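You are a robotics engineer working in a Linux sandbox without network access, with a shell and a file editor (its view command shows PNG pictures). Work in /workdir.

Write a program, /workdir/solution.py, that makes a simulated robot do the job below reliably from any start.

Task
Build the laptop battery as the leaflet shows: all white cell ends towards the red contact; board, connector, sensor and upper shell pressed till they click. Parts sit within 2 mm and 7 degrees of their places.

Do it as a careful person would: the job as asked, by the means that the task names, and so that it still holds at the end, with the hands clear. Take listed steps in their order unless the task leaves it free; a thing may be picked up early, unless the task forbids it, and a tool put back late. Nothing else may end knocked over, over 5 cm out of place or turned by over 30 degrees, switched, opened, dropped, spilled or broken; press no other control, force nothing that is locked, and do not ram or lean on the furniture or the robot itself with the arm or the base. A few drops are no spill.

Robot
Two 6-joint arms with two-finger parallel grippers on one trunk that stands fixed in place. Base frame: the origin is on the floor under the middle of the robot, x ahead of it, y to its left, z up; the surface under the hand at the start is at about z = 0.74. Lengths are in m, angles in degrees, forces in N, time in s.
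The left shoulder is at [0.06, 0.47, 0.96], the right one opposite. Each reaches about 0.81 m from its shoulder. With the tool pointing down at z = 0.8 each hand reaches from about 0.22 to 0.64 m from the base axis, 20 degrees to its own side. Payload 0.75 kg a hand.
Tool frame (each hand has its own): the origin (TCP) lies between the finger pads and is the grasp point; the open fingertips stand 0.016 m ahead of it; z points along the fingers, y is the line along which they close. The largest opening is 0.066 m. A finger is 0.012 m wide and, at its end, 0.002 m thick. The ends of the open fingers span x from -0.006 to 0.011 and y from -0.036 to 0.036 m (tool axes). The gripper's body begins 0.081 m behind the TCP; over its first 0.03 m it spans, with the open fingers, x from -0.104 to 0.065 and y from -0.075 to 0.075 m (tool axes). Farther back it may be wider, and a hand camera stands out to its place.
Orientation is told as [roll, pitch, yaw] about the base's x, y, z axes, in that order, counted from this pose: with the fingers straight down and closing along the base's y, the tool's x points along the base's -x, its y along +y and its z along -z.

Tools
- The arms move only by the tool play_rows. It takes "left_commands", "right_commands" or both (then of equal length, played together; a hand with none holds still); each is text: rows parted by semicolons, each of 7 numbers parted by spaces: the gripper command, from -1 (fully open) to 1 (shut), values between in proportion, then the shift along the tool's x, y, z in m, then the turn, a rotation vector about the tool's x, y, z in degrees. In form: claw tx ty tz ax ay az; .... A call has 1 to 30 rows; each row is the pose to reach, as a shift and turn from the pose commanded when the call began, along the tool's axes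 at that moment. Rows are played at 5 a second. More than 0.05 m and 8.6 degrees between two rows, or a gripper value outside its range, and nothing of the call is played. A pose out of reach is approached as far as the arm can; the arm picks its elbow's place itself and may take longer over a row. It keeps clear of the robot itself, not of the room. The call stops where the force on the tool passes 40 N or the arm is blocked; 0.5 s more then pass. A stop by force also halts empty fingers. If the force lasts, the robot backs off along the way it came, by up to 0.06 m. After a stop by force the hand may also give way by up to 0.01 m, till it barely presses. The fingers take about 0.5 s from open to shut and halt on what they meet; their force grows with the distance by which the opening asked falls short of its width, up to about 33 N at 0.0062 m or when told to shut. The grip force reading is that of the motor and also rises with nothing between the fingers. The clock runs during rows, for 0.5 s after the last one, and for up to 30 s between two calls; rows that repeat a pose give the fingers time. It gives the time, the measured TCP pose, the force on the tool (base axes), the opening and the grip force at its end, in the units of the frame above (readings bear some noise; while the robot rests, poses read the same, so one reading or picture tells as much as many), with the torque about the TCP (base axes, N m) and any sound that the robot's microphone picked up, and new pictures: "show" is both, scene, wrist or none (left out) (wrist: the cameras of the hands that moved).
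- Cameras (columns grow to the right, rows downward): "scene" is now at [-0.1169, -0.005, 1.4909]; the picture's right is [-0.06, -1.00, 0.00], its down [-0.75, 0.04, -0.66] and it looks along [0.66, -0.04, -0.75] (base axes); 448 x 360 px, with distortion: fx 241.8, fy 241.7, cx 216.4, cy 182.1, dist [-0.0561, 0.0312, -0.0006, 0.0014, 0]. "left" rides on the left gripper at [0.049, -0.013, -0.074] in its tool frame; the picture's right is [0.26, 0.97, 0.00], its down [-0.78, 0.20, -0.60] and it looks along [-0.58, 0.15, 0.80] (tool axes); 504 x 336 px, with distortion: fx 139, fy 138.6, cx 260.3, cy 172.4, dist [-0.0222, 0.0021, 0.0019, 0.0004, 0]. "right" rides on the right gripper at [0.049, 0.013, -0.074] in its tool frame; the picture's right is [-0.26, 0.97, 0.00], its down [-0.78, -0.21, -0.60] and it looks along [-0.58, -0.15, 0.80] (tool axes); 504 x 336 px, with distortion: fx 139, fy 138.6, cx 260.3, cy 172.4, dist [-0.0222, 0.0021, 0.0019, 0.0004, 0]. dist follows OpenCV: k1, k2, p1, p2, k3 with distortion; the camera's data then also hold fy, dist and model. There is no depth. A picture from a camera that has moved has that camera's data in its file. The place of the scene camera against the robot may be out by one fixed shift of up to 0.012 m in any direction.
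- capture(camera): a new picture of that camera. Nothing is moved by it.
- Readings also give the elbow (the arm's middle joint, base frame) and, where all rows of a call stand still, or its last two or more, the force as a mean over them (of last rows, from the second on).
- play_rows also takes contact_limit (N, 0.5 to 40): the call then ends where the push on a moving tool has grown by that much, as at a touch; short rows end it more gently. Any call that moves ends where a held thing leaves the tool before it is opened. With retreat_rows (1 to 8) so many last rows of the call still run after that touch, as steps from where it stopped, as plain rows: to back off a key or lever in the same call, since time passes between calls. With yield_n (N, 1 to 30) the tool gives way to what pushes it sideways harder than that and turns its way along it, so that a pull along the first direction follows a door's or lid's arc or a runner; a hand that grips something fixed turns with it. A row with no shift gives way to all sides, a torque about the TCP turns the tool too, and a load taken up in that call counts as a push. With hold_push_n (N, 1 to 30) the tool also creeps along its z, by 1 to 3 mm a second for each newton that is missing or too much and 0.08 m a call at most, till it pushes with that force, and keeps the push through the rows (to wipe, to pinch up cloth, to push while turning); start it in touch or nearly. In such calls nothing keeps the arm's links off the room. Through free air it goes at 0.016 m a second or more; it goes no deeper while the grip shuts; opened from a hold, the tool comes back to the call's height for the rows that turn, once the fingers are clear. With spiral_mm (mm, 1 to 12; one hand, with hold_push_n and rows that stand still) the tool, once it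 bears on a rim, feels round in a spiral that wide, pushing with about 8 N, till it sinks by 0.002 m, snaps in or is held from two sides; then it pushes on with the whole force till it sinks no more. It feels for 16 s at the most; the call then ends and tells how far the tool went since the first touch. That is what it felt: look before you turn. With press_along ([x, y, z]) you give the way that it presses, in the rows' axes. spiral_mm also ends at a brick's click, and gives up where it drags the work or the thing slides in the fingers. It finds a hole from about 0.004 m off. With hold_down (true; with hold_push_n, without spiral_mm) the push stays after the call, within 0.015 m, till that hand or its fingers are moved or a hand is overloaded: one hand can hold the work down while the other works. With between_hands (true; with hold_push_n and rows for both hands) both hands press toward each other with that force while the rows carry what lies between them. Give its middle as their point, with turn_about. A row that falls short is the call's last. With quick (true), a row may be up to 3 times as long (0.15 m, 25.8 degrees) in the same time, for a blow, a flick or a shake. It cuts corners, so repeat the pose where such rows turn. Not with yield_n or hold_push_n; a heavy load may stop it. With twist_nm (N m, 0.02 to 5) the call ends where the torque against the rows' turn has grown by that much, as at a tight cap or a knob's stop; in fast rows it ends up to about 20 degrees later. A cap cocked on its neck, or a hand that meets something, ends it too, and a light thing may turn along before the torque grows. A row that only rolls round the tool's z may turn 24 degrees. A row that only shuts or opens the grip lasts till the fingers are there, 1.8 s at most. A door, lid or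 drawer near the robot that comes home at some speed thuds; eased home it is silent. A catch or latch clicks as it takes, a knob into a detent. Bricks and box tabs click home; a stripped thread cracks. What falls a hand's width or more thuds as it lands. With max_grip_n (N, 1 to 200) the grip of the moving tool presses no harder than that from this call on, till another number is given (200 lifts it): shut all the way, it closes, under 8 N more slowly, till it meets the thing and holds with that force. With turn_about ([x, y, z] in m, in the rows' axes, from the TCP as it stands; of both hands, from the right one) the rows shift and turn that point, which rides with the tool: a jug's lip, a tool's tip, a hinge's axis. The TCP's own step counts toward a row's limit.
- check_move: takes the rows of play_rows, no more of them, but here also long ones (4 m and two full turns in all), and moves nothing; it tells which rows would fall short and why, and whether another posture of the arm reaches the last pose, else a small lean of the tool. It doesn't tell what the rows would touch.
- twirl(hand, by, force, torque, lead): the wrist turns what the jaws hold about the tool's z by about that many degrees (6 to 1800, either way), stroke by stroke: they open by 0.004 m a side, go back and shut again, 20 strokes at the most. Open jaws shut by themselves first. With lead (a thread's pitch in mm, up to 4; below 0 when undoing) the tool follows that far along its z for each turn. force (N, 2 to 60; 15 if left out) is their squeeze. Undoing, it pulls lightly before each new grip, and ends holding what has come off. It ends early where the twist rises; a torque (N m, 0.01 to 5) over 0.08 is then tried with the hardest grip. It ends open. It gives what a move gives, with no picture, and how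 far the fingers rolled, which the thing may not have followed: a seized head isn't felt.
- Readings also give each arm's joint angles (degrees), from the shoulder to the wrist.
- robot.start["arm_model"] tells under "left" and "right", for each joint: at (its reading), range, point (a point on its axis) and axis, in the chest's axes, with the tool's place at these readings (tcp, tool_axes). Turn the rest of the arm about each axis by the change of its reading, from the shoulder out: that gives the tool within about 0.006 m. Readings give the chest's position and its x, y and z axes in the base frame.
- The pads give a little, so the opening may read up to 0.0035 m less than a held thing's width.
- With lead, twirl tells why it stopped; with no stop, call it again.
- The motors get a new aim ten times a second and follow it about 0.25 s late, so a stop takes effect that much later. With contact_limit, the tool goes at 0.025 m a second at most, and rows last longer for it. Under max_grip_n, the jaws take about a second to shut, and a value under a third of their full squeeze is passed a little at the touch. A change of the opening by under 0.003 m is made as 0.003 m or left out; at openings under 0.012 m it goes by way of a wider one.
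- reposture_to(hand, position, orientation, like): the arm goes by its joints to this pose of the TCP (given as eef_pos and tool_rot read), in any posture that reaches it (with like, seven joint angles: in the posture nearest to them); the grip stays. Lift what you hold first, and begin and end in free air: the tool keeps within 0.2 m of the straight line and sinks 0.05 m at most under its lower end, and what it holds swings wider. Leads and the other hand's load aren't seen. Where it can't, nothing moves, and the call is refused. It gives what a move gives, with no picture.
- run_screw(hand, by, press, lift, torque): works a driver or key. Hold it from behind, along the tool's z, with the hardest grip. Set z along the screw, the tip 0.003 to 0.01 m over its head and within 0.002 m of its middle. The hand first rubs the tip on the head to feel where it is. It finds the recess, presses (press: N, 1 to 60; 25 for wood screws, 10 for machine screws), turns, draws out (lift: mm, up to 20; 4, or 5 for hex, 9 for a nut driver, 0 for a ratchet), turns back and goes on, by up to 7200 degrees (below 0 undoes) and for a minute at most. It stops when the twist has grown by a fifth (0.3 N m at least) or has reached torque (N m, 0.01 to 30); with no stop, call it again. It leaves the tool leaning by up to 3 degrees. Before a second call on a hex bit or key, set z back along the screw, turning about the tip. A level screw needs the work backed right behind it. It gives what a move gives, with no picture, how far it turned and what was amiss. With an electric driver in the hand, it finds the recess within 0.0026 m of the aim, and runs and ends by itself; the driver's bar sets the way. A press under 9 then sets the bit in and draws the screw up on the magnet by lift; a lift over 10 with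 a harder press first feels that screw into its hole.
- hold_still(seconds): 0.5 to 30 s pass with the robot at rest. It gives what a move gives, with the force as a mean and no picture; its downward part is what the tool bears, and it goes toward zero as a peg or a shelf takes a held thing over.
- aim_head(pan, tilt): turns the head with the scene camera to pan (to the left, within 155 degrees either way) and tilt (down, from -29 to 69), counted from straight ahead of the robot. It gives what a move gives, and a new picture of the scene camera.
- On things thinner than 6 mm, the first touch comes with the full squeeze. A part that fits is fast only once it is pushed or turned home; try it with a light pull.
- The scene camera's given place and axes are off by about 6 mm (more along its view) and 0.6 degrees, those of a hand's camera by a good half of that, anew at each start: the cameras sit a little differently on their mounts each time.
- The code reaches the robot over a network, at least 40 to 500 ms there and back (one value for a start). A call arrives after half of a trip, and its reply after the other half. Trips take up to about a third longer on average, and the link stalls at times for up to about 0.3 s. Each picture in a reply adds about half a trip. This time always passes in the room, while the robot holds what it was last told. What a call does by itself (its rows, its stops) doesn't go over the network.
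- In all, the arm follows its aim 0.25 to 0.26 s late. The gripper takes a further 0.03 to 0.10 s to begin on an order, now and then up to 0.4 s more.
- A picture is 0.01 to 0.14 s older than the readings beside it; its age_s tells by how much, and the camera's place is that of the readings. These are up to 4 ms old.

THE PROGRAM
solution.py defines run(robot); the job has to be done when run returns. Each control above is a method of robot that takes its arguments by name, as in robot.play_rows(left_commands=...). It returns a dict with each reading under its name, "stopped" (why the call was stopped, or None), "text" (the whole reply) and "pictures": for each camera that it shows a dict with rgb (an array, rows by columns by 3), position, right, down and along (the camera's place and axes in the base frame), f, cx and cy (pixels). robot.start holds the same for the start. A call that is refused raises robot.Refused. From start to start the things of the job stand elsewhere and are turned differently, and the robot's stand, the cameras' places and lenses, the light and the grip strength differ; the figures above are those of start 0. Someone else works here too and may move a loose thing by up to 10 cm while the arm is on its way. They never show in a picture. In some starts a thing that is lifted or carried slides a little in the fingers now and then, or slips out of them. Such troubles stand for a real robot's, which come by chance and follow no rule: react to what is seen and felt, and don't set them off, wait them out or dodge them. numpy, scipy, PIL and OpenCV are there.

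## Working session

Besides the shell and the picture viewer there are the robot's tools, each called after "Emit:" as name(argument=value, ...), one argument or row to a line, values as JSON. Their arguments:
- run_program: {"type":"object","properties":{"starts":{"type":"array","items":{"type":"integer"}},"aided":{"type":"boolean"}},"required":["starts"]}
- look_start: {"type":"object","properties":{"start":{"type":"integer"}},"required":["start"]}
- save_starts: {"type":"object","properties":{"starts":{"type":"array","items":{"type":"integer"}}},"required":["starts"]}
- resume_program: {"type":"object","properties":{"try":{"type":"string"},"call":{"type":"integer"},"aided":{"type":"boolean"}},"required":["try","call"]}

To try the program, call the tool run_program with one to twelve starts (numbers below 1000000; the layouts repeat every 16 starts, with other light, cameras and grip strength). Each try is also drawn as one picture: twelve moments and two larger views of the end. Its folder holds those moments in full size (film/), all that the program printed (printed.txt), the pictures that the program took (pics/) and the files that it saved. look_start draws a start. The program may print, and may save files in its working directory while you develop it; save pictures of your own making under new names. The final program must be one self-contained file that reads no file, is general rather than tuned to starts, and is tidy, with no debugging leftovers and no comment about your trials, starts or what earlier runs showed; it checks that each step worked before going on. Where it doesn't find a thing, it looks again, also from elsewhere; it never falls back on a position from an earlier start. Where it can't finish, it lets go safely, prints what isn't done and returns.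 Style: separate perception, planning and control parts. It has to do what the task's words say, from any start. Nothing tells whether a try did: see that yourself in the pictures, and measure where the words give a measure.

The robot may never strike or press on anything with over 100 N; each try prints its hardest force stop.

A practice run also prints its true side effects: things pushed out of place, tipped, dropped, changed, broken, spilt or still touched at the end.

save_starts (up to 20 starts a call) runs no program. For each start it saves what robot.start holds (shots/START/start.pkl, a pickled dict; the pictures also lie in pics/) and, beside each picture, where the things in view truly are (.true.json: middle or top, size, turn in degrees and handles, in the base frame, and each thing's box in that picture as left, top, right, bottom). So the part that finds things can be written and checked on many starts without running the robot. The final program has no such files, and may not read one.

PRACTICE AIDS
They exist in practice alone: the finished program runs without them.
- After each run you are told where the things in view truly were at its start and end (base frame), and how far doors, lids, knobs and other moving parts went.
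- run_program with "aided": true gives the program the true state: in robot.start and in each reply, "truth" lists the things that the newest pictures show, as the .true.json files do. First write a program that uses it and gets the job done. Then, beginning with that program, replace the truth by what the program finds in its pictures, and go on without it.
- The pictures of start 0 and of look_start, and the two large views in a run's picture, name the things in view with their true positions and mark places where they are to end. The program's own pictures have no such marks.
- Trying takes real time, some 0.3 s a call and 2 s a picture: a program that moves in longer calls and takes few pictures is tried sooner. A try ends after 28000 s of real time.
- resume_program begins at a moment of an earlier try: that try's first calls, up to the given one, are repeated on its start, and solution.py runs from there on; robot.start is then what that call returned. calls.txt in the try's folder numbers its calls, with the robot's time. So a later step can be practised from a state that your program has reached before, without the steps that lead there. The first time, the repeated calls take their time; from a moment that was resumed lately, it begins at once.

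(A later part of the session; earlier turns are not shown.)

Emit:
run_program(
  starts=[260,261,262,263,264,265,266,267,268,269,270,277],
  aided=false,
)

```text
start 260: the program ran to its end; ended at 1364 s after 715 calls; force stops 0; side effects: none; picture: runs/035_start260/film.png
truly, at the start (base frame, m): minus contact middle [0.382, -0.047, 0.755], turned -88.0 degrees; bridge contact middle [0.384, -0.095, 0.755], turned -88.0 degrees; bridge contact middle [0.448, -0.045, 0.755], turned -88.0 degrees; plus contact middle [0.45, -0.093, 0.755], turned -88.0 degrees; battery cell middle [0.61, 0.256, 0.749], turned 149.0 degrees; battery cell middle [0.278, 0.34, 0.749], turned 63.0 degrees; battery cell middle [0.358, 0.288, 0.749], turned -180.0 degrees; battery cell middle [0.595, 0.343, 0.749], turned 56.0 degrees; battery cell middle [0.583, 0.048, 0.749], turned -107.0 degrees; battery cell middle [0.605, 0.174, 0.749], turned 164.0 degrees; control board middle [0.501, -0.174, 0.743], turned 22.0 degrees; connector middle [0.396, 0.191, 0.743], turned -84.0 degrees; heat sensor middle [0.452, -0.016, 0.749], turned 162.0 degrees; upper battery shell middle [0.316, 0.14, 0.747], turned 78.0 degrees; lower battery shell middle [0.448, 0.16, 0.746], turned -90.0 degrees; red lead middle [0.352, -0.185, 0.742]
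truly, at the end (base frame, m): connector middle [0.469, 0.105, 0.754], turned 90.0 degrees; upper battery shell middle [0.448, 0.16, 0.756], turned -90.0 degrees; blue lead middle [0.352, -0.425, 0.742]; yellow lead middle [0.352, -0.305, 0.742]; cell rest middle [0.448, 0.37, 0.745], turned -90.0 degrees; wide blue plug middle [0.45, -0.4, 0.744], turned -90.0 degrees; slim yellow plug middle [0.45, -0.33, 0.744], turned -90.0 degrees; slim blue plug middle [0.45, -0.45, 0.744], turned -90.0 degrees; wide yellow plug middle [0.45, -0.28, 0.744], turned -90.0 degrees; red lead middle [0.352, -0.185, 0.742]; white tray middle [0.418, 0.55, 0.757], turned -90.0 degrees; slim red plug middle [0.45, -0.21, 0.744], turned -90.0 degrees; black phone middle [0.603, -0.406, 0.816], turned -90.0 degrees; pink phone middle [0.603, -0.324, 0.816], turned -90.0 degrees; green phone middle [0.603, -0.488, 0.816], turned -90.0 degrees; lower battery shell middle [0.448, 0.16, 0.746], turned -90.0 degrees
The battery is built.

start 261: the program ran to its end; ended at 1132 s after 609 calls; force stops 0; side effects: none; picture: runs/035_start261/film.png
truly, at the start (base frame, m): minus contact middle [0.361, -0.183, 0.755], turned -91.0 degrees; bridge contact middle [0.36, -0.231, 0.755], turned -91.0 degrees; bridge contact middle [0.427, -0.185, 0.755], turned -91.0 degrees; plus contact middle [0.426, -0.233, 0.755], turned -91.0 degrees; battery cell middle [0.462, 0.156, 0.749], turned 174.0 degrees; battery cell middle [0.303, 0.126, 0.749], turned -135.0 degrees; battery cell middle [0.638, 0.151, 0.749], turned -122.0 degrees; battery cell middle [0.468, 0.22, 0.755], turned -90.0 degrees; battery cell middle [0.324, 0.024, 0.749], turned 117.0 degrees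; battery cell middle [0.658, 0.283, 0.749], turned 115.0 degrees; control board middle [0.344, -0.068, 0.743], turned 135.0 degrees; connector middle [0.322, -0.261, 0.748], turned 171.0 degrees; heat sensor middle [0.393, -0.142, 0.743], turned 67.0 degrees; upper battery shell middle [0.565, -0.016, 0.747], turned -74.0 degrees; contact rest middle [0.452, -0.209, 0.745], turned -91.0 degrees; red lead middle [0.352, -0.335, 0.742]
truly, at the end (base frame, m): upper battery shell middle [0.448, 0.011, 0.756], turned -90.0 degrees; red lead middle [0.352, -0.335, 0.742]; yellow lead middle [0.352, -0.455, 0.742]; white tray middle [0.418, 0.4, 0.757], turned -90.0 degrees; slim red plug middle [0.45, -0.36, 0.744], turned -90.0 degrees; wide yellow plug middle [0.451, -0.43, 0.744], turned -90.0 degrees; wide red plug middle [0.451, -0.31, 0.744], turned -90.0 degrees; slim yellow plug middle [0.45, -0.48, 0.744], turned -90.0 degrees; blue lead middle [0.352, -0.575, 0.742]; cell rest middle [0.448, 0.22, 0.745], turned -90.0 degrees; contact rest middle [0.452, -0.21, 0.745], turned -91.0 degrees; wide blue plug middle [0.451, -0.55, 0.744], turned -90.0 degrees; white phone middle [0.603, -0.392, 0.816], turned -90.0 degrees; pink phone middle [0.603, -0.474, 0.816], turned -90.0 degrees; dust brush middle [0.598, 0.4, 0.782], turned -90.0 degrees; swab tube middle [0.598, 0.325, 0.78], turned -90.0 degrees
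The battery is built.

start 262: the program ran to its end; ended at 1375 s after 790 calls; force stops 0; side effects: none; picture: runs/035_start262/film.png
truly, at the start (base frame, m): minus contact middle [0.352, -0.071, 0.755], turned -92.0 degrees; bridge contact middle [0.35, -0.119, 0.755], turned -92.0 degrees; bridge contact middle [0.417, -0.073, 0.755], turned -92.0 degrees; plus contact middle [0.416, -0.121, 0.755], turned -92.0 degrees; battery cell middle [0.312, 0.343, 0.749], turned 102.0 degrees; battery cell middle [0.483, 0.254, 0.749], turned -6.0 degrees; battery cell middle [0.433, 0.329, 0.755], turned 92.0 degrees; battery cell middle [0.623, 0.329, 0.749], turned -92.0 degrees; battery cell middle [0.304, 0.116, 0.749], turned -51.0 degrees; battery cell middle [0.379, 0.125, 0.749], turned 114.0 degrees; control board middle [0.334, 0.032, 0.743], turned -33.0 degrees; connector middle [0.571, 0.247, 0.743], turned -17.0 degrees; heat sensor middle [0.502, -0.187, 0.743], turned 65.0 degrees; upper battery shell middle [0.549, 0.103, 0.747], turned -88.0 degrees; contact rest middle [0.443, -0.098, 0.745], turned -92.0 degrees; red lead middle [0.352, -0.235, 0.742]
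truly, at the end (base frame, m): connector middle [0.47, 0.055, 0.754], turned 91.0 degrees; upper battery shell middle [0.448, 0.11, 0.756], turned -90.0 degrees; yellow lead middle [0.352, -0.355, 0.742]; blue lead middle [0.352, -0.475, 0.742]; slim yellow plug middle [0.45, -0.38, 0.744], turned -90.0 degrees; cell rest middle [0.453, 0.33, 0.745], turned -88.0 degrees; wide yellow plug middle [0.45, -0.33, 0.744], turned -90.0 degrees; red lead middle [0.352, -0.235, 0.742]; wide blue plug middle [0.45, -0.45, 0.744], turned -90.0 degrees; white tray middle [0.418, 0.5, 0.757], turned -90.0 degrees; slim blue plug middle [0.45, -0.5, 0.744], turned -90.0 degrees; slim red plug middle [0.45, -0.26, 0.744], turned -90.0 degrees; wide red plug middle [0.45, -0.21, 0.744], turned -90.0 degrees; pink phone middle [0.603, -0.374, 0.816], turned -90.0 degrees; black phone middle [0.603, -0.456, 0.816], turned -90.0 degrees; white phone middle [0.603, -0.292, 0.816], turned -90.0 degrees
The battery is built.

start 263: the program ran to its end; ended at 1450 s after 695 calls; force stops 0; side effects: none; picture: runs/035_start263/film.png
truly, at the start (base frame, m): minus contact middle [0.301, -0.192, 0.755], turned -93.0 degrees; bridge contact middle [0.299, -0.24, 0.755], turned -93.0 degrees; bridge contact middle [0.367, -0.195, 0.755], turned -93.0 degrees; plus contact middle [0.365, -0.243, 0.755], turned -93.0 degrees; battery cell middle [0.332, 0.126, 0.749], turned -13.0 degrees; battery cell middle [0.355, 0.074, 0.749], turned -16.0 degrees; battery cell middle [0.428, 0.22, 0.755], turned 90.0 degrees; battery cell middle [0.46, 0.151, 0.749], turned 4.0 degrees; battery cell middle [0.298, 0.246, 0.752], turned 156.0 degrees; battery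 cell middle [0.626, 0.199, 0.749], turned 137.0 degrees; control board middle [0.331, -0.064, 0.743], turned 95.0 degrees; connector middle [0.598, -0.253, 0.743], turned -139.0 degrees; upper battery shell middle [0.603, -0.014, 0.747], turned -89.0 degrees; contact rest middle [0.392, -0.22, 0.745], turned -93.0 degrees; wide red plug middle [0.451, -0.31, 0.744], turned -90.0 degrees; red lead middle [0.352, -0.335, 0.742]
truly, at the end (base frame, m): connector middle [0.469, -0.045, 0.754], turned 90.0 degrees; upper battery shell middle [0.448, 0.01, 0.756], turned -90.0 degrees; red lead middle [0.352, -0.335, 0.742]; yellow lead middle [0.352, -0.455, 0.742]; white tray middle [0.418, 0.4, 0.757], turned -90.0 degrees; slim red plug middle [0.45, -0.36, 0.744], turned -90.0 degrees; wide yellow plug middle [0.451, -0.43, 0.744], turned -90.0 degrees; wide red plug middle [0.451, -0.31, 0.744], turned -90.0 degrees; contact rest middle [0.392, -0.221, 0.745], turned -93.0 degrees; slim yellow plug middle [0.45, -0.48, 0.744], turned -90.0 degrees; blue lead middle [0.352, -0.575, 0.742]; cell rest middle [0.448, 0.22, 0.745], turned -90.0 degrees; wide blue plug middle [0.451, -0.55, 0.744], turned -90.0 degrees; white phone middle [0.603, -0.392, 0.816], turned -90.0 degrees; pink phone middle [0.603, -0.474, 0.816], turned -90.0 degrees; dust brush middle [0.598, 0.4, 0.782], turned -90.0 degrees
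The battery is built.

start 264: the program ran to its end; ended at 1321 s after 653 calls; force stops 0; side effects: none; picture: runs/035_start264/film.png
truly, at the start (base frame, m): minus contact middle [0.424, -0.252, 0.755], turned -87.0 degrees; bridge contact middle [0.426, -0.299, 0.755], turned -87.0 degrees; bridge contact middle [0.49, -0.248, 0.755], turned -87.0 degrees; plus contact middle [0.492, -0.296, 0.755], turned -87.0 degrees; battery cell middle [0.335, 0.21, 0.755], turned 6.0 degrees; battery cell middle [0.311, -0.014, 0.749], turned 157.0 degrees; battery cell middle [0.465, 0.104, 0.749], turned 180.0 degrees; battery cell middle [0.338, 0.115, 0.754], turned 70.0 degrees; battery cell middle [0.287, 0.07, 0.749], turned 110.0 degrees; battery cell middle [0.623, 0.219, 0.749], turned 1.0 degrees; control board middle [0.31, -0.278, 0.743], turned 168.0 degrees; connector middle [0.328, -0.145, 0.743], turned -117.0 degrees; upper battery shell middle [0.566, -0.02, 0.747], turned 90.0 degrees; cell rest middle [0.448, 0.17, 0.745], turned -90.0 degrees; lower battery shell middle [0.448, -0.04, 0.746], turned -90.0 degrees; white tray middle [0.418, 0.35, 0.757], turned -90.0 degrees
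truly, at the end (base frame, m): minus contact middle [0.443, 0.066, 0.751], turned 90.0 degrees; bridge contact middle [0.444, -0.004, 0.751], turned 90.0 degrees; bridge contact middle [0.443, -0.075, 0.751], turned 90.0 degrees; plus contact middle [0.444, -0.144, 0.751], turned -90.0 degrees; battery cell middle [0.433, 0.031, 0.751], turned -90.0 degrees; battery cell middle [0.455, -0.039, 0.751], turned -90.0 degrees; battery cell middle [0.433, -0.039, 0.751], turned -90.0 degrees; battery cell middle [0.454, 0.031, 0.751], turned -90.0 degrees; battery cell middle [0.454, -0.11, 0.751], turned -90.0 degrees; battery cell middle [0.433, -0.109, 0.751], turned -90.0 degrees; control board middle [0.47, 0.011, 0.751], turned 90.0 degrees; connector middle [0.47, -0.095, 0.755], turned 89.0 degrees; heat sensor middle [0.47, -0.131, 0.751], turned 88.0 degrees; upper battery shell middle [0.448, -0.04, 0.756], turned -90.0 degrees; red lead middle [0.352, -0.385, 0.742]; white tray middle [0.418, 0.35, 0.757], turned -90.0 degrees
The battery is built.

start 265: the program ran to its end; ended at 1338 s after 720 calls; force stops 0; side effects: none; picture: runs/035_start265/film.png
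truly, at the start (base frame, m): minus contact middle [0.406, -0.231, 0.755], turned -90.0 degrees; bridge contact middle [0.406, -0.279, 0.755], turned -90.0 degrees; bridge contact middle [0.472, -0.231, 0.755], turned -90.0 degrees; plus contact middle [0.472, -0.279, 0.755], turned -90.0 degrees; battery cell middle [0.372, 0.184, 0.755], turned -90.0 degrees; battery cell middle [0.399, -0.036, 0.749], turned -122.0 degrees; battery cell middle [0.418, -0.136, 0.749], turned -64.0 degrees; battery cell middle [0.662, 0.082, 0.749], turned 6.0 degrees; battery cell middle [0.654, 0.164, 0.749], turned 131.0 degrees; battery cell middle [0.408, 0.063, 0.749], turned 162.0 degrees; control board middle [0.658, -0.239, 0.743], turned 60.0 degrees; connector middle [0.338, 0.057, 0.743], turned 146.0 degrees; heat sensor middle [0.398, -0.384, 0.743], turned 179.0 degrees; upper battery shell middle [0.661, -0.062, 0.747], turned -80.0 degrees; red lead middle [0.402, -0.385, 0.742]; lower battery shell middle [0.498, -0.04, 0.746], turned -90.0 degrees
truly, at the end (base frame, m): minus contact middle [0.493, 0.065, 0.751], turned 90.0 degrees; bridge contact middle [0.493, -0.006, 0.751], turned 90.0 degrees; bridge contact middle [0.493, -0.075, 0.751], turned 90.0 degrees; plus contact middle [0.493, -0.145, 0.751], turned -90.0 degrees; battery cell middle [0.504, 0.03, 0.751], turned -90.0 degrees; battery cell middle [0.503, -0.111, 0.751], turned -90.0 degrees; battery cell middle [0.504, -0.041, 0.751], turned -90.0 degrees; battery cell middle [0.482, -0.11, 0.751], turned -90.0 degrees; battery cell middle [0.482, -0.04, 0.751], turned -90.0 degrees; battery cell middle [0.482, 0.03, 0.751], turned -90.0 degrees; control board middle [0.519, 0.011, 0.751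], turned 90.0 degrees; connector middle [0.519, -0.095, 0.754], turned 90.0 degrees; heat sensor middle [0.519, -0.131, 0.751], turned 90.0 degrees; upper battery shell middle [0.498, -0.04, 0.756], turned -90.0 degrees; red lead middle [0.402, -0.385, 0.742]; yellow lead middle [0.402, -0.505, 0.742]
The battery is built.

start 266: the program ran to its end; ended at 1956 s after 985 calls; force stops 0; side effects: none; picture: runs/035_start266/film.png
truly, at the start (base frame, m): minus contact middle [0.412, -0.136, 0.755], turned -92.0 degrees; bridge contact middle [0.41, -0.184, 0.755], turned -92.0 degrees; bridge contact middle [0.478, -0.138, 0.755], turned -92.0 degrees; plus contact middle [0.476, -0.186, 0.755], turned -92.0 degrees; battery cell middle [0.376, 0.098, 0.749], turned 21.0 degrees; battery cell middle [0.438, 0.27, 0.755], turned 90.0 degrees; battery cell middle [0.436, -0.035, 0.749], turned 94.0 degrees; battery cell middle [0.388, 0.153, 0.749], turned -167.0 degrees; battery cell middle [0.326, 0.247, 0.749], turned 51.0 degrees; battery cell middle [0.411, 0.194, 0.749], turned 174.0 degrees; control board middle [0.339, -0.1, 0.743], turned -86.0 degrees; connector middle [0.351, -0.009, 0.743], turned -1.0 degrees; heat sensor middle [0.361, 0.041, 0.743], turned -45.0 degrees; upper battery shell middle [0.63, 0.049, 0.747], turned -88.0 degrees; contact rest middle [0.503, -0.163, 0.745], turned -92.0 degrees; cell rest middle [0.498, 0.27, 0.745], turned -90.0 degrees
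truly, at the end (base frame, m): connector middle [0.519, 0.005, 0.754], turned 90.0 degrees; upper battery shell middle [0.498, 0.06, 0.756], turned -90.0 degrees; yellow lead middle [0.402, -0.405, 0.742]; red lead middle [0.402, -0.285, 0.742]; blue lead middle [0.402, -0.525, 0.742]; white tray middle [0.468, 0.45, 0.757], turned -90.0 degrees; wide yellow plug middle [0.5, -0.38, 0.744], turned -90.0 degrees; slim yellow plug middle [0.5, -0.43, 0.744], turned -90.0 degrees; slim red plug middle [0.5, -0.31, 0.744], turned -90.0 degrees; cell rest middle [0.498, 0.27, 0.745], turned -90.0 degrees; wide red plug middle [0.5, -0.26, 0.744], turned -90.0 degrees; wide blue plug middle [0.5, -0.5, 0.744], turned -90.0 degrees; slim blue plug middle [0.5, -0.55, 0.744], turned -90.0 degrees; contact rest middle [0.503, -0.163, 0.745], turned -92.0 degrees; white phone middle [0.653, -0.342, 0.816], turned -90.0 degrees; pink phone middle [0.653, -0.424, 0.816], turned -90.0 degrees
The battery is built.

start 267: the program ran to its end; ended at 2041 s after 956 calls; force stops 1, the hardest at 40 N; side effects: none; picture: runs/035_start267/film.png
truly, at the start (base frame, m): minus contact middle [0.405, -0.115, 0.755], turned -98.0 degrees; bridge contact middle [0.399, -0.162, 0.755], turned -98.0 degrees; bridge contact middle [0.471, -0.124, 0.755], turned -98.0 degrees; plus contact middle [0.464, -0.171, 0.755], turned -98.0 degrees; battery cell middle [0.355, 0.105, 0.749], turned 2.0 degrees; battery cell middle [0.644, 0.218, 0.752], turned 153.0 degrees; battery cell middle [0.437, 0.101, 0.749], turned -84.0 degrees; battery cell middle [0.331, 0.295, 0.749], turned 178.0 degrees; battery cell middle [0.4, -0.01, 0.749], turned 124.0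 degrees; battery cell middle [0.71, 0.329, 0.749], turned 96.0 degrees; control board middle [0.645, -0.131, 0.747], turned -139.0 degrees; connector middle [0.423, 0.174, 0.743], turned 65.0 degrees; heat sensor middle [0.355, -0.279, 0.743], turned -1.0 degrees; upper battery shell middle [0.592, 0.062, 0.747], turned -92.0 degrees; red lead middle [0.402, -0.285, 0.742]; wide red plug middle [0.5, -0.26, 0.744], turned -90.0 degrees
truly, at the end (base frame, m): connector middle [0.519, 0.005, 0.754], turned 90.0 degrees; upper battery shell middle [0.497, 0.06, 0.756], turned -90.0 degrees; yellow lead middle [0.402, -0.405, 0.742]; red lead middle [0.402, -0.285, 0.742]; blue lead middle [0.402, -0.525, 0.742]; white tray middle [0.468, 0.45, 0.757], turned -90.0 degrees; wide yellow plug middle [0.5, -0.38, 0.744], turned -90.0 degrees; slim red plug middle [0.5, -0.31, 0.744], turned -90.0 degrees; cell rest middle [0.498, 0.27, 0.745], turned -90.0 degrees; wide red plug middle [0.501, -0.26, 0.744], turned -90.0 degrees; wide blue plug middle [0.5, -0.5, 0.744], turned -90.0 degrees; slim blue plug middle [0.5, -0.55, 0.744], turned -90.0 degrees; contact rest middle [0.493, -0.153, 0.745], turned -97.0 degrees; white phone middle [0.653, -0.342, 0.816], turned -90.0 degrees; pink phone middle [0.653, -0.424, 0.816], turned -90.0 degrees; swab tube middle [0.648, 0.375, 0.78], turned -90.0 degrees
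The battery is built.

start 268: the program ran to its end; ended at 1650 s after 741 calls; force stops 0; side effects: none; picture: runs/035_start268/film.png
truly, at the start (base frame, m): minus contact middle [0.34, -0.241, 0.755], turned -81.0 degrees; bridge contact middle [0.348, -0.289, 0.755], turned -81.0 degrees; bridge contact middle [0.405, -0.231, 0.755], turned -81.0 degrees; plus contact middle [0.413, -0.278, 0.755], turned -81.0 degrees; battery cell middle [0.297, -0.008, 0.749], turned 89.0 degrees; battery cell middle [0.274, 0.142, 0.749], turned -80.0 degrees; battery cell middle [0.329, 0.069, 0.749], turned -151.0 degrees; battery cell middle [0.673, 0.179, 0.749], turned -157.0 degrees; battery cell middle [0.508, 0.17, 0.755], turned -90.0 degrees; battery cell middle [0.453, 0.116, 0.755], turned 118.0 degrees; control board middle [0.359, -0.041, 0.743], turned 111.0 degrees; connector middle [0.342, -0.195, 0.747], turned 46.0 degrees; heat sensor middle [0.596, -0.219, 0.743], turned 26.0 degrees; upper battery shell middle [0.566, -0.026, 0.747], turned -101.0 degrees; cell rest middle [0.448, 0.17, 0.745], turned -90.0 degrees; lower battery shell middle [0.448, -0.04, 0.746], turned -90.0 degrees
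truly, at the end (base frame, m): 
Stopped: the control board could not be fitted.
Not done: control board, connector, heat sensor, battery cell, battery cell, battery cell, battery cell, battery cell, battery cell, upper battery shell.

start 269: the program ran to its end; ended at 1301 s after 603 calls; force stops 0; side effects: none; picture: runs/035_start269/film.png
truly, at the start (base frame, m): minus contact middle [0.392, -0.208, 0.755], turned -102.0 degrees; bridge contact middle [0.382, -0.255, 0.755], turned -102.0 degrees; plus contact middle [0.447, -0.268, 0.755], turned -102.0 degrees; battery cell middle [0.308, 0.223, 0.749], turned -148.0 degrees; battery cell middle [0.409, 0.126, 0.755], turned -28.0 degrees; battery cell middle [0.31, -0.064, 0.749], turned 128.0 degrees; battery cell middle [0.374, -0.003, 0.749], turned 101.0 degrees; battery cell middle [0.585, 0.098, 0.749], turned 179.0 degrees; battery cell middle [0.305, 0.039, 0.749], turned 136.0 degrees; control board middle [0.535, -0.208, 0.749], turned 127.0 degrees; connector middle [0.611, -0.255, 0.748], turned 47.0 degrees; heat sensor middle [0.384, -0.074, 0.743], turned -68.0 degrees; upper battery shell middle [0.563, -0.04, 0.747], turned -90.0 degrees; red lead middle [0.352, -0.385, 0.742]; wide red plug middle [0.45, -0.36, 0.744], turned -90.0 degrees; slim red plug middle [0.45, -0.41, 0.744], turned -90.0 degrees
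truly, at the end (base frame, m): minus contact middle [0.443, 0.065, 0.751], turned 90.0 degrees; bridge contact middle [0.443, -0.075, 0.751], turned 89.0 degrees; bridge contact middle [0.443, -0.005, 0.751], turned 90.0 degrees; plus contact middle [0.443, -0.146, 0.751], turned -90.0 degrees; battery cell middle [0.432, -0.04, 0.751], turned -90.0 degrees; battery cell middle [0.432, 0.03, 0.751], turned -91.0 degrees; battery cell middle [0.454, -0.04, 0.751], turned -90.0 degrees; battery cell middle [0.454, -0.11, 0.751], turned -90.0 degrees; battery cell middle [0.431, -0.11, 0.751], turned -90.0 degrees; battery cell middle [0.453, 0.03, 0.751], turned -90.0 degrees; control board middle [0.469, 0.011, 0.751], turned 90.0 degrees; connector middle [0.469, -0.096, 0.754], turned 89.0 degrees; heat sensor middle [0.469, -0.131, 0.751], turned 90.0 degrees; upper battery shell middle [0.448, -0.04, 0.756], turned -90.0 degrees; red lead middle [0.352, -0.385, 0.742]; yellow lead middle [0.352, -0.505, 0.742]
The battery is built.

start 270: the program ran to its end; ended at 1308 s after 705 calls; force stops 0; side effects: none; picture: runs/035_start270/film.png
truly, at the start (base frame, m): minus contact middle [0.328, -0.088, 0.755], turned -81.0 degrees; bridge contact middle [0.336, -0.135, 0.755], turned -81.0 degrees; bridge contact middle [0.393, -0.077, 0.755], turned -81.0 degrees; plus contact middle [0.401, -0.124, 0.755], turned -81.0 degrees; battery cell middle [0.43, 0.297, 0.755], turned 99.0 degrees; battery cell middle [0.288, 0.329, 0.749], turned 25.0 degrees; battery cell middle [0.32, 0.097, 0.749], turned -83.0 degrees; battery cell middle [0.286, 0.164, 0.749], turned -166.0 degrees; battery cell middle [0.622, 0.315, 0.749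], turned 45.0 degrees; battery cell middle [0.361, 0.233, 0.749], turned 80.0 degrees; control board middle [0.507, -0.223, 0.743], turned 29.0 degrees; connector middle [0.374, 0.039, 0.743], turned -47.0 degrees; upper battery shell middle [0.578, 0.119, 0.747], turned -102.0 degrees; lower battery shell middle [0.448, 0.11, 0.746], turned -90.0 degrees; contact rest middle [0.423, -0.096, 0.745], turned -81.0 degrees; red lead middle [0.352, -0.235, 0.742]
truly, at the end (base frame, m): connector middle [0.469, 0.055, 0.754], turned 91.0 degrees; upper battery shell middle [0.448, 0.11, 0.756], turned -90.0 degrees; yellow lead middle [0.352, -0.355, 0.742]; blue lead middle [0.352, -0.475, 0.742]; red lead middle [0.35, -0.237, 0.742]; wide yellow plug middle [0.45, -0.33, 0.744], turned -90.0 degrees; cell rest middle [0.448, 0.32, 0.745], turned -90.0 degrees; white tray middle [0.418, 0.5, 0.757], turned -90.0 degrees; wide blue plug middle [0.45, -0.45, 0.744], turned -90.0 degrees; slim red plug middle [0.446, -0.258, 0.744], turned -85.0 degrees; slim blue plug middle [0.45, -0.5, 0.744], turned -90.0 degrees; wide red plug middle [0.45, -0.21, 0.744], turned -90.0 degrees; pink phone middle [0.603, -0.374, 0.816], turned -90.0 degrees; black phone middle [0.603, -0.456, 0.816], turned -90.0 degrees; white phone middle [0.603, -0.292, 0.816], turned -90.0 degrees; swab tube middle [0.598, 0.425, 0.78], turned -90.0 degrees
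The battery is built.

start 277: the program ran to its end; ended at 1327 s after 702 calls; force stops 0; side effects: none; picture: runs/035_start277/film.png
truly, at the start (base frame, m): minus contact middle [0.361, -0.184, 0.755], turned -91.0 degrees; bridge contact middle [0.36, -0.232, 0.755], turned -91.0 degrees; bridge contact middle [0.427, -0.185, 0.755], turned -91.0 degrees; plus contact middle [0.426, -0.233, 0.755], turned -91.0 degrees; battery cell middle [0.462, 0.156, 0.749], turned 174.0 degrees; battery cell middle [0.303, 0.125, 0.749], turned -135.0 degrees; battery cell middle [0.638, 0.151, 0.749], turned -122.0 degrees; battery cell middle [0.468, 0.22, 0.755], turned -90.0 degrees; battery cell middle [0.324, 0.024, 0.749], turned 117.0 degrees; battery cell middle [0.658, 0.283, 0.749], turned 115.0 degrees; control board middle [0.344, -0.068, 0.743], turned 135.0 degrees; connector middle [0.322, -0.261, 0.748], turned 171.0 degrees; heat sensor middle [0.393, -0.142, 0.743], turned 67.0 degrees; upper battery shell middle [0.565, -0.016, 0.747], turned -74.0 degrees; contact rest middle [0.452, -0.209, 0.745], turned -91.0 degrees; wide red plug middle [0.45, -0.31, 0.744], turned -90.0 degrees
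truly, at the end (base frame, m): connector middle [0.47, -0.045, 0.754], turned 89.0 degrees; upper battery shell middle [0.448, 0.01, 0.756], turned -90.0 degrees; red lead middle [0.352, -0.335, 0.742]; yellow lead middle [0.352, -0.455, 0.742]; white tray middle [0.418, 0.4, 0.757], turned -90.0 degrees; slim red plug middle [0.45, -0.36, 0.744], turned -90.0 degrees; wide yellow plug middle [0.45, -0.43, 0.744], turned -90.0 degrees; wide red plug middle [0.45, -0.31, 0.744], turned -90.0 degrees; slim yellow plug middle [0.45, -0.48, 0.744], turned -90.0 degrees; blue lead middle [0.352, -0.575, 0.742]; cell rest middle [0.448, 0.22, 0.745], turned -90.0 degrees; wide blue plug middle [0.45, -0.55, 0.744], turned -90.0 degrees; white phone middle [0.603, -0.392, 0.816], turned -90.0 degrees; contact rest middle [0.452, -0.21, 0.745], turned -91.0 degrees; pink phone middle [0.603, -0.474, 0.816], turned -90.0 degrees; dust brush middle [0.598, 0.4, 0.782], turned -90.0 degrees
The battery is built.
```

```bash
cd /workdir; cat runs/035_start268/printed.txt | head -20; wc -l runs/035_start268/calls.txt; ls runs/035_start268/pics/*.png | wc -l; for d in runs/035_start*; do echo "$d $(stat -c '%y' $d/printed.txt | cut -c12-19) $(grep -c -i -E 'thud|left the|slipp' $d/calls.txt)"; done; head -c 600 runs/035_start268/calls.txt; cat dev/sheet.py
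```

```text
Stopped: the control board could not be fitted.
Not done: control board, connector, heat sensor, battery cell, battery cell, battery cell, battery cell, battery cell, battery cell, upper battery shell.
741 runs/035_start268/calls.txt
215
runs/035_start260 19:11:21 0
runs/035_start261 19:05:26 0
runs/035_start262 19:10:47 0
runs/035_start263 19:11:25 0
runs/035_start264 19:08:15 0
runs/035_start265 19:08:41 0
runs/035_start266 19:21:57 0
runs/035_start267 19:21:05 0
runs/035_start268 19:15:58 0
runs/035_start269 19:08:08 0
runs/035_start270 19:08:21 0
runs/035_start277 19:09:47 0
1 0.8 s reposture_to
2 3.6 s play_rows
3 4.5 s reposture_to
4 6.4 s play_rows
5 6.6 s capture
6 9.3 s play_rows
7 11.6 s play_rows
8 14.2 s play_rows
9 16.5 s play_rows
10 20.6 s play_rows
11 24.4 s play_rows
12 28.5 s play_rows
13 33.3 s play_rows
14 38.2 s play_rows
15 39.9 s play_rows
16 49.1 s play_rows
17 50.7 s play_rows
18 52.8 s play_rows
19 55.1 s play_rows
20 57.7 s play_rows
21 59.9 s play_rows
22 64.9 s play_rows
23 67.0 s play_rows
24 71.5 s play_rows
25 76.3 s play_rows
26 79.4 s play_rows
27 84.4 s play_rows
28 87.1 s play_rows
29 91.5 s play_rows
30 100.1 s play_rows
31 132.6 s# sheet.py RUN a b [cols]: the program's own pictures a..b, turned
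import sys,glob,os,cv2,numpy as np
run=sys.argv[1]; ids=sys.argv[2]
if '-' in ids: a,b=map(int,ids.split('-')); want=lambda n:a<=n<=b
else: s=set(map(int,ids.split(','))); want=lambda n:n in s
cols=int(sys.argv[3]) if len(sys.argv)>3 else 4; W=1400//cols; H=W*2//3; ims=[]
for f in sorted(glob.glob(glob.glob('/workdir/runs/%s*'%run)[0]+'/pics/*.png'),key=lambda f:int(os.path.basename(f).split('_')[0])):
    n=int(os.path.basename(f).split('_')[0])
    if want(n):
        im=cv2.imread(f); im=im if 'scene' in f else im[::-1,::-1]
        im=((cv2.resize(im,(W,H),interpolation=cv2.INTER_AREA if W<504 else cv2.INTER_CUBIC)/255.)**.7*255).astype(np.uint8)
        cv2.putText(im,os.path.basename(f)[:-4],(3,13),0,.45,(0,255,255),1); ims.append(im)
while len(ims)%cols: ims.append(ims[0]*0)
cv2.imwrite('/workdir/v/a.png',np.vstack([np.hstack(ims[i:i+cols]) for i in range(0,len(ims),cols)])); print(len(ims))
```

View /workdir/runs/035_start268/film.png

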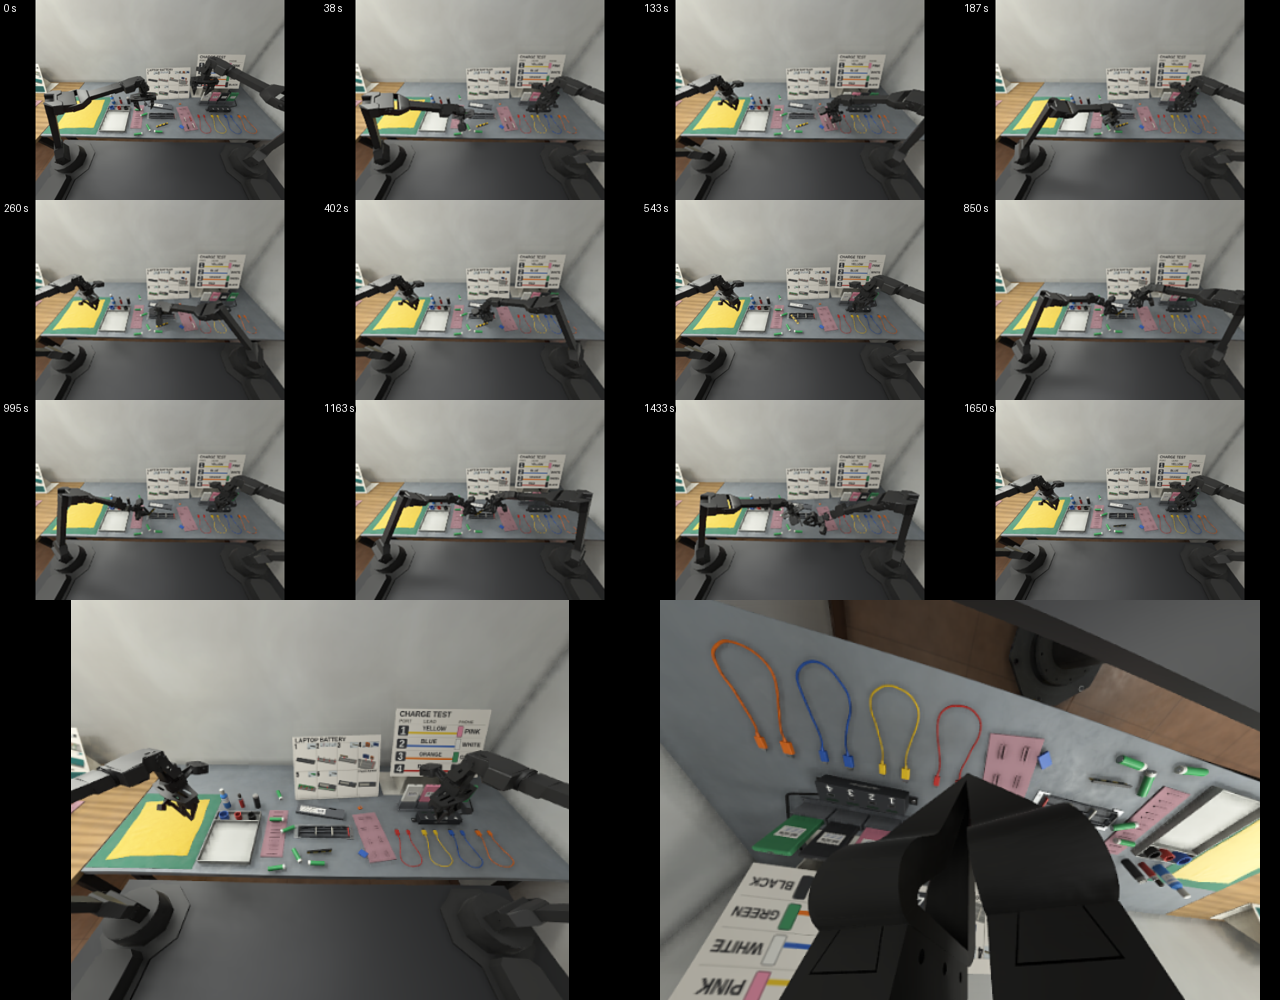

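```bash
cd /workdir && python3 dev/sheet.py 035_start268 76-111 6; cp v/a.png v/b.png; python3 dev/sheet.py 035_start268 112-147 6
```

```text
12
12
```

View /workdir/v/b.png

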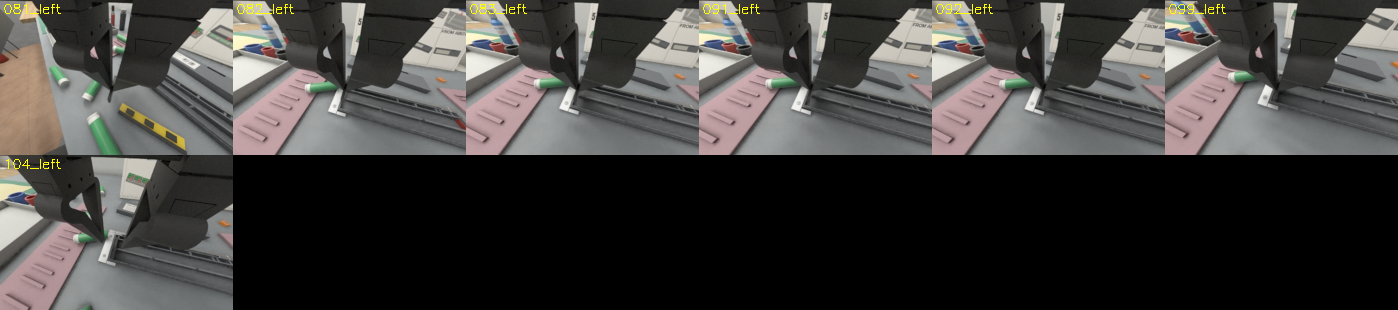

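View /workdir/v/a.png

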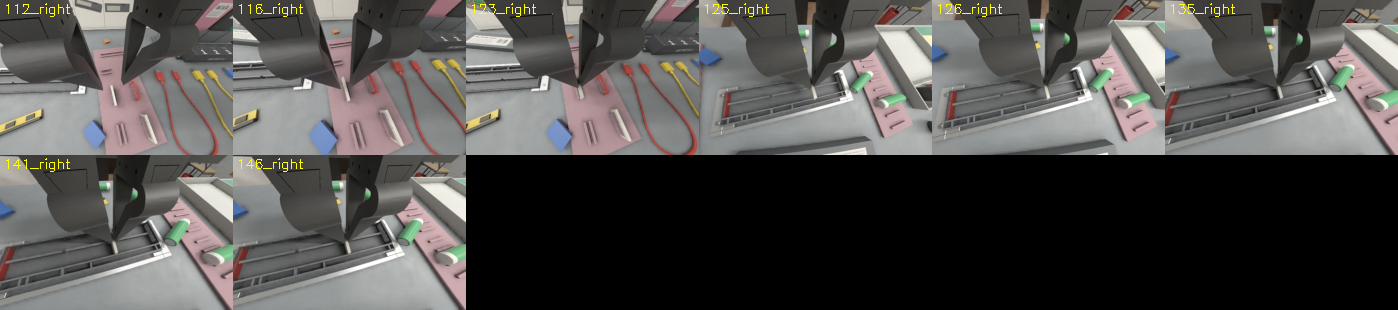

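```bash
cd /workdir && python3 dev/sheet.py 035_start268 240-440 7; cp v/a.png v/b.png; python3 dev/sheet.py 035_start268 441-741 8
```

```text
56
88
```

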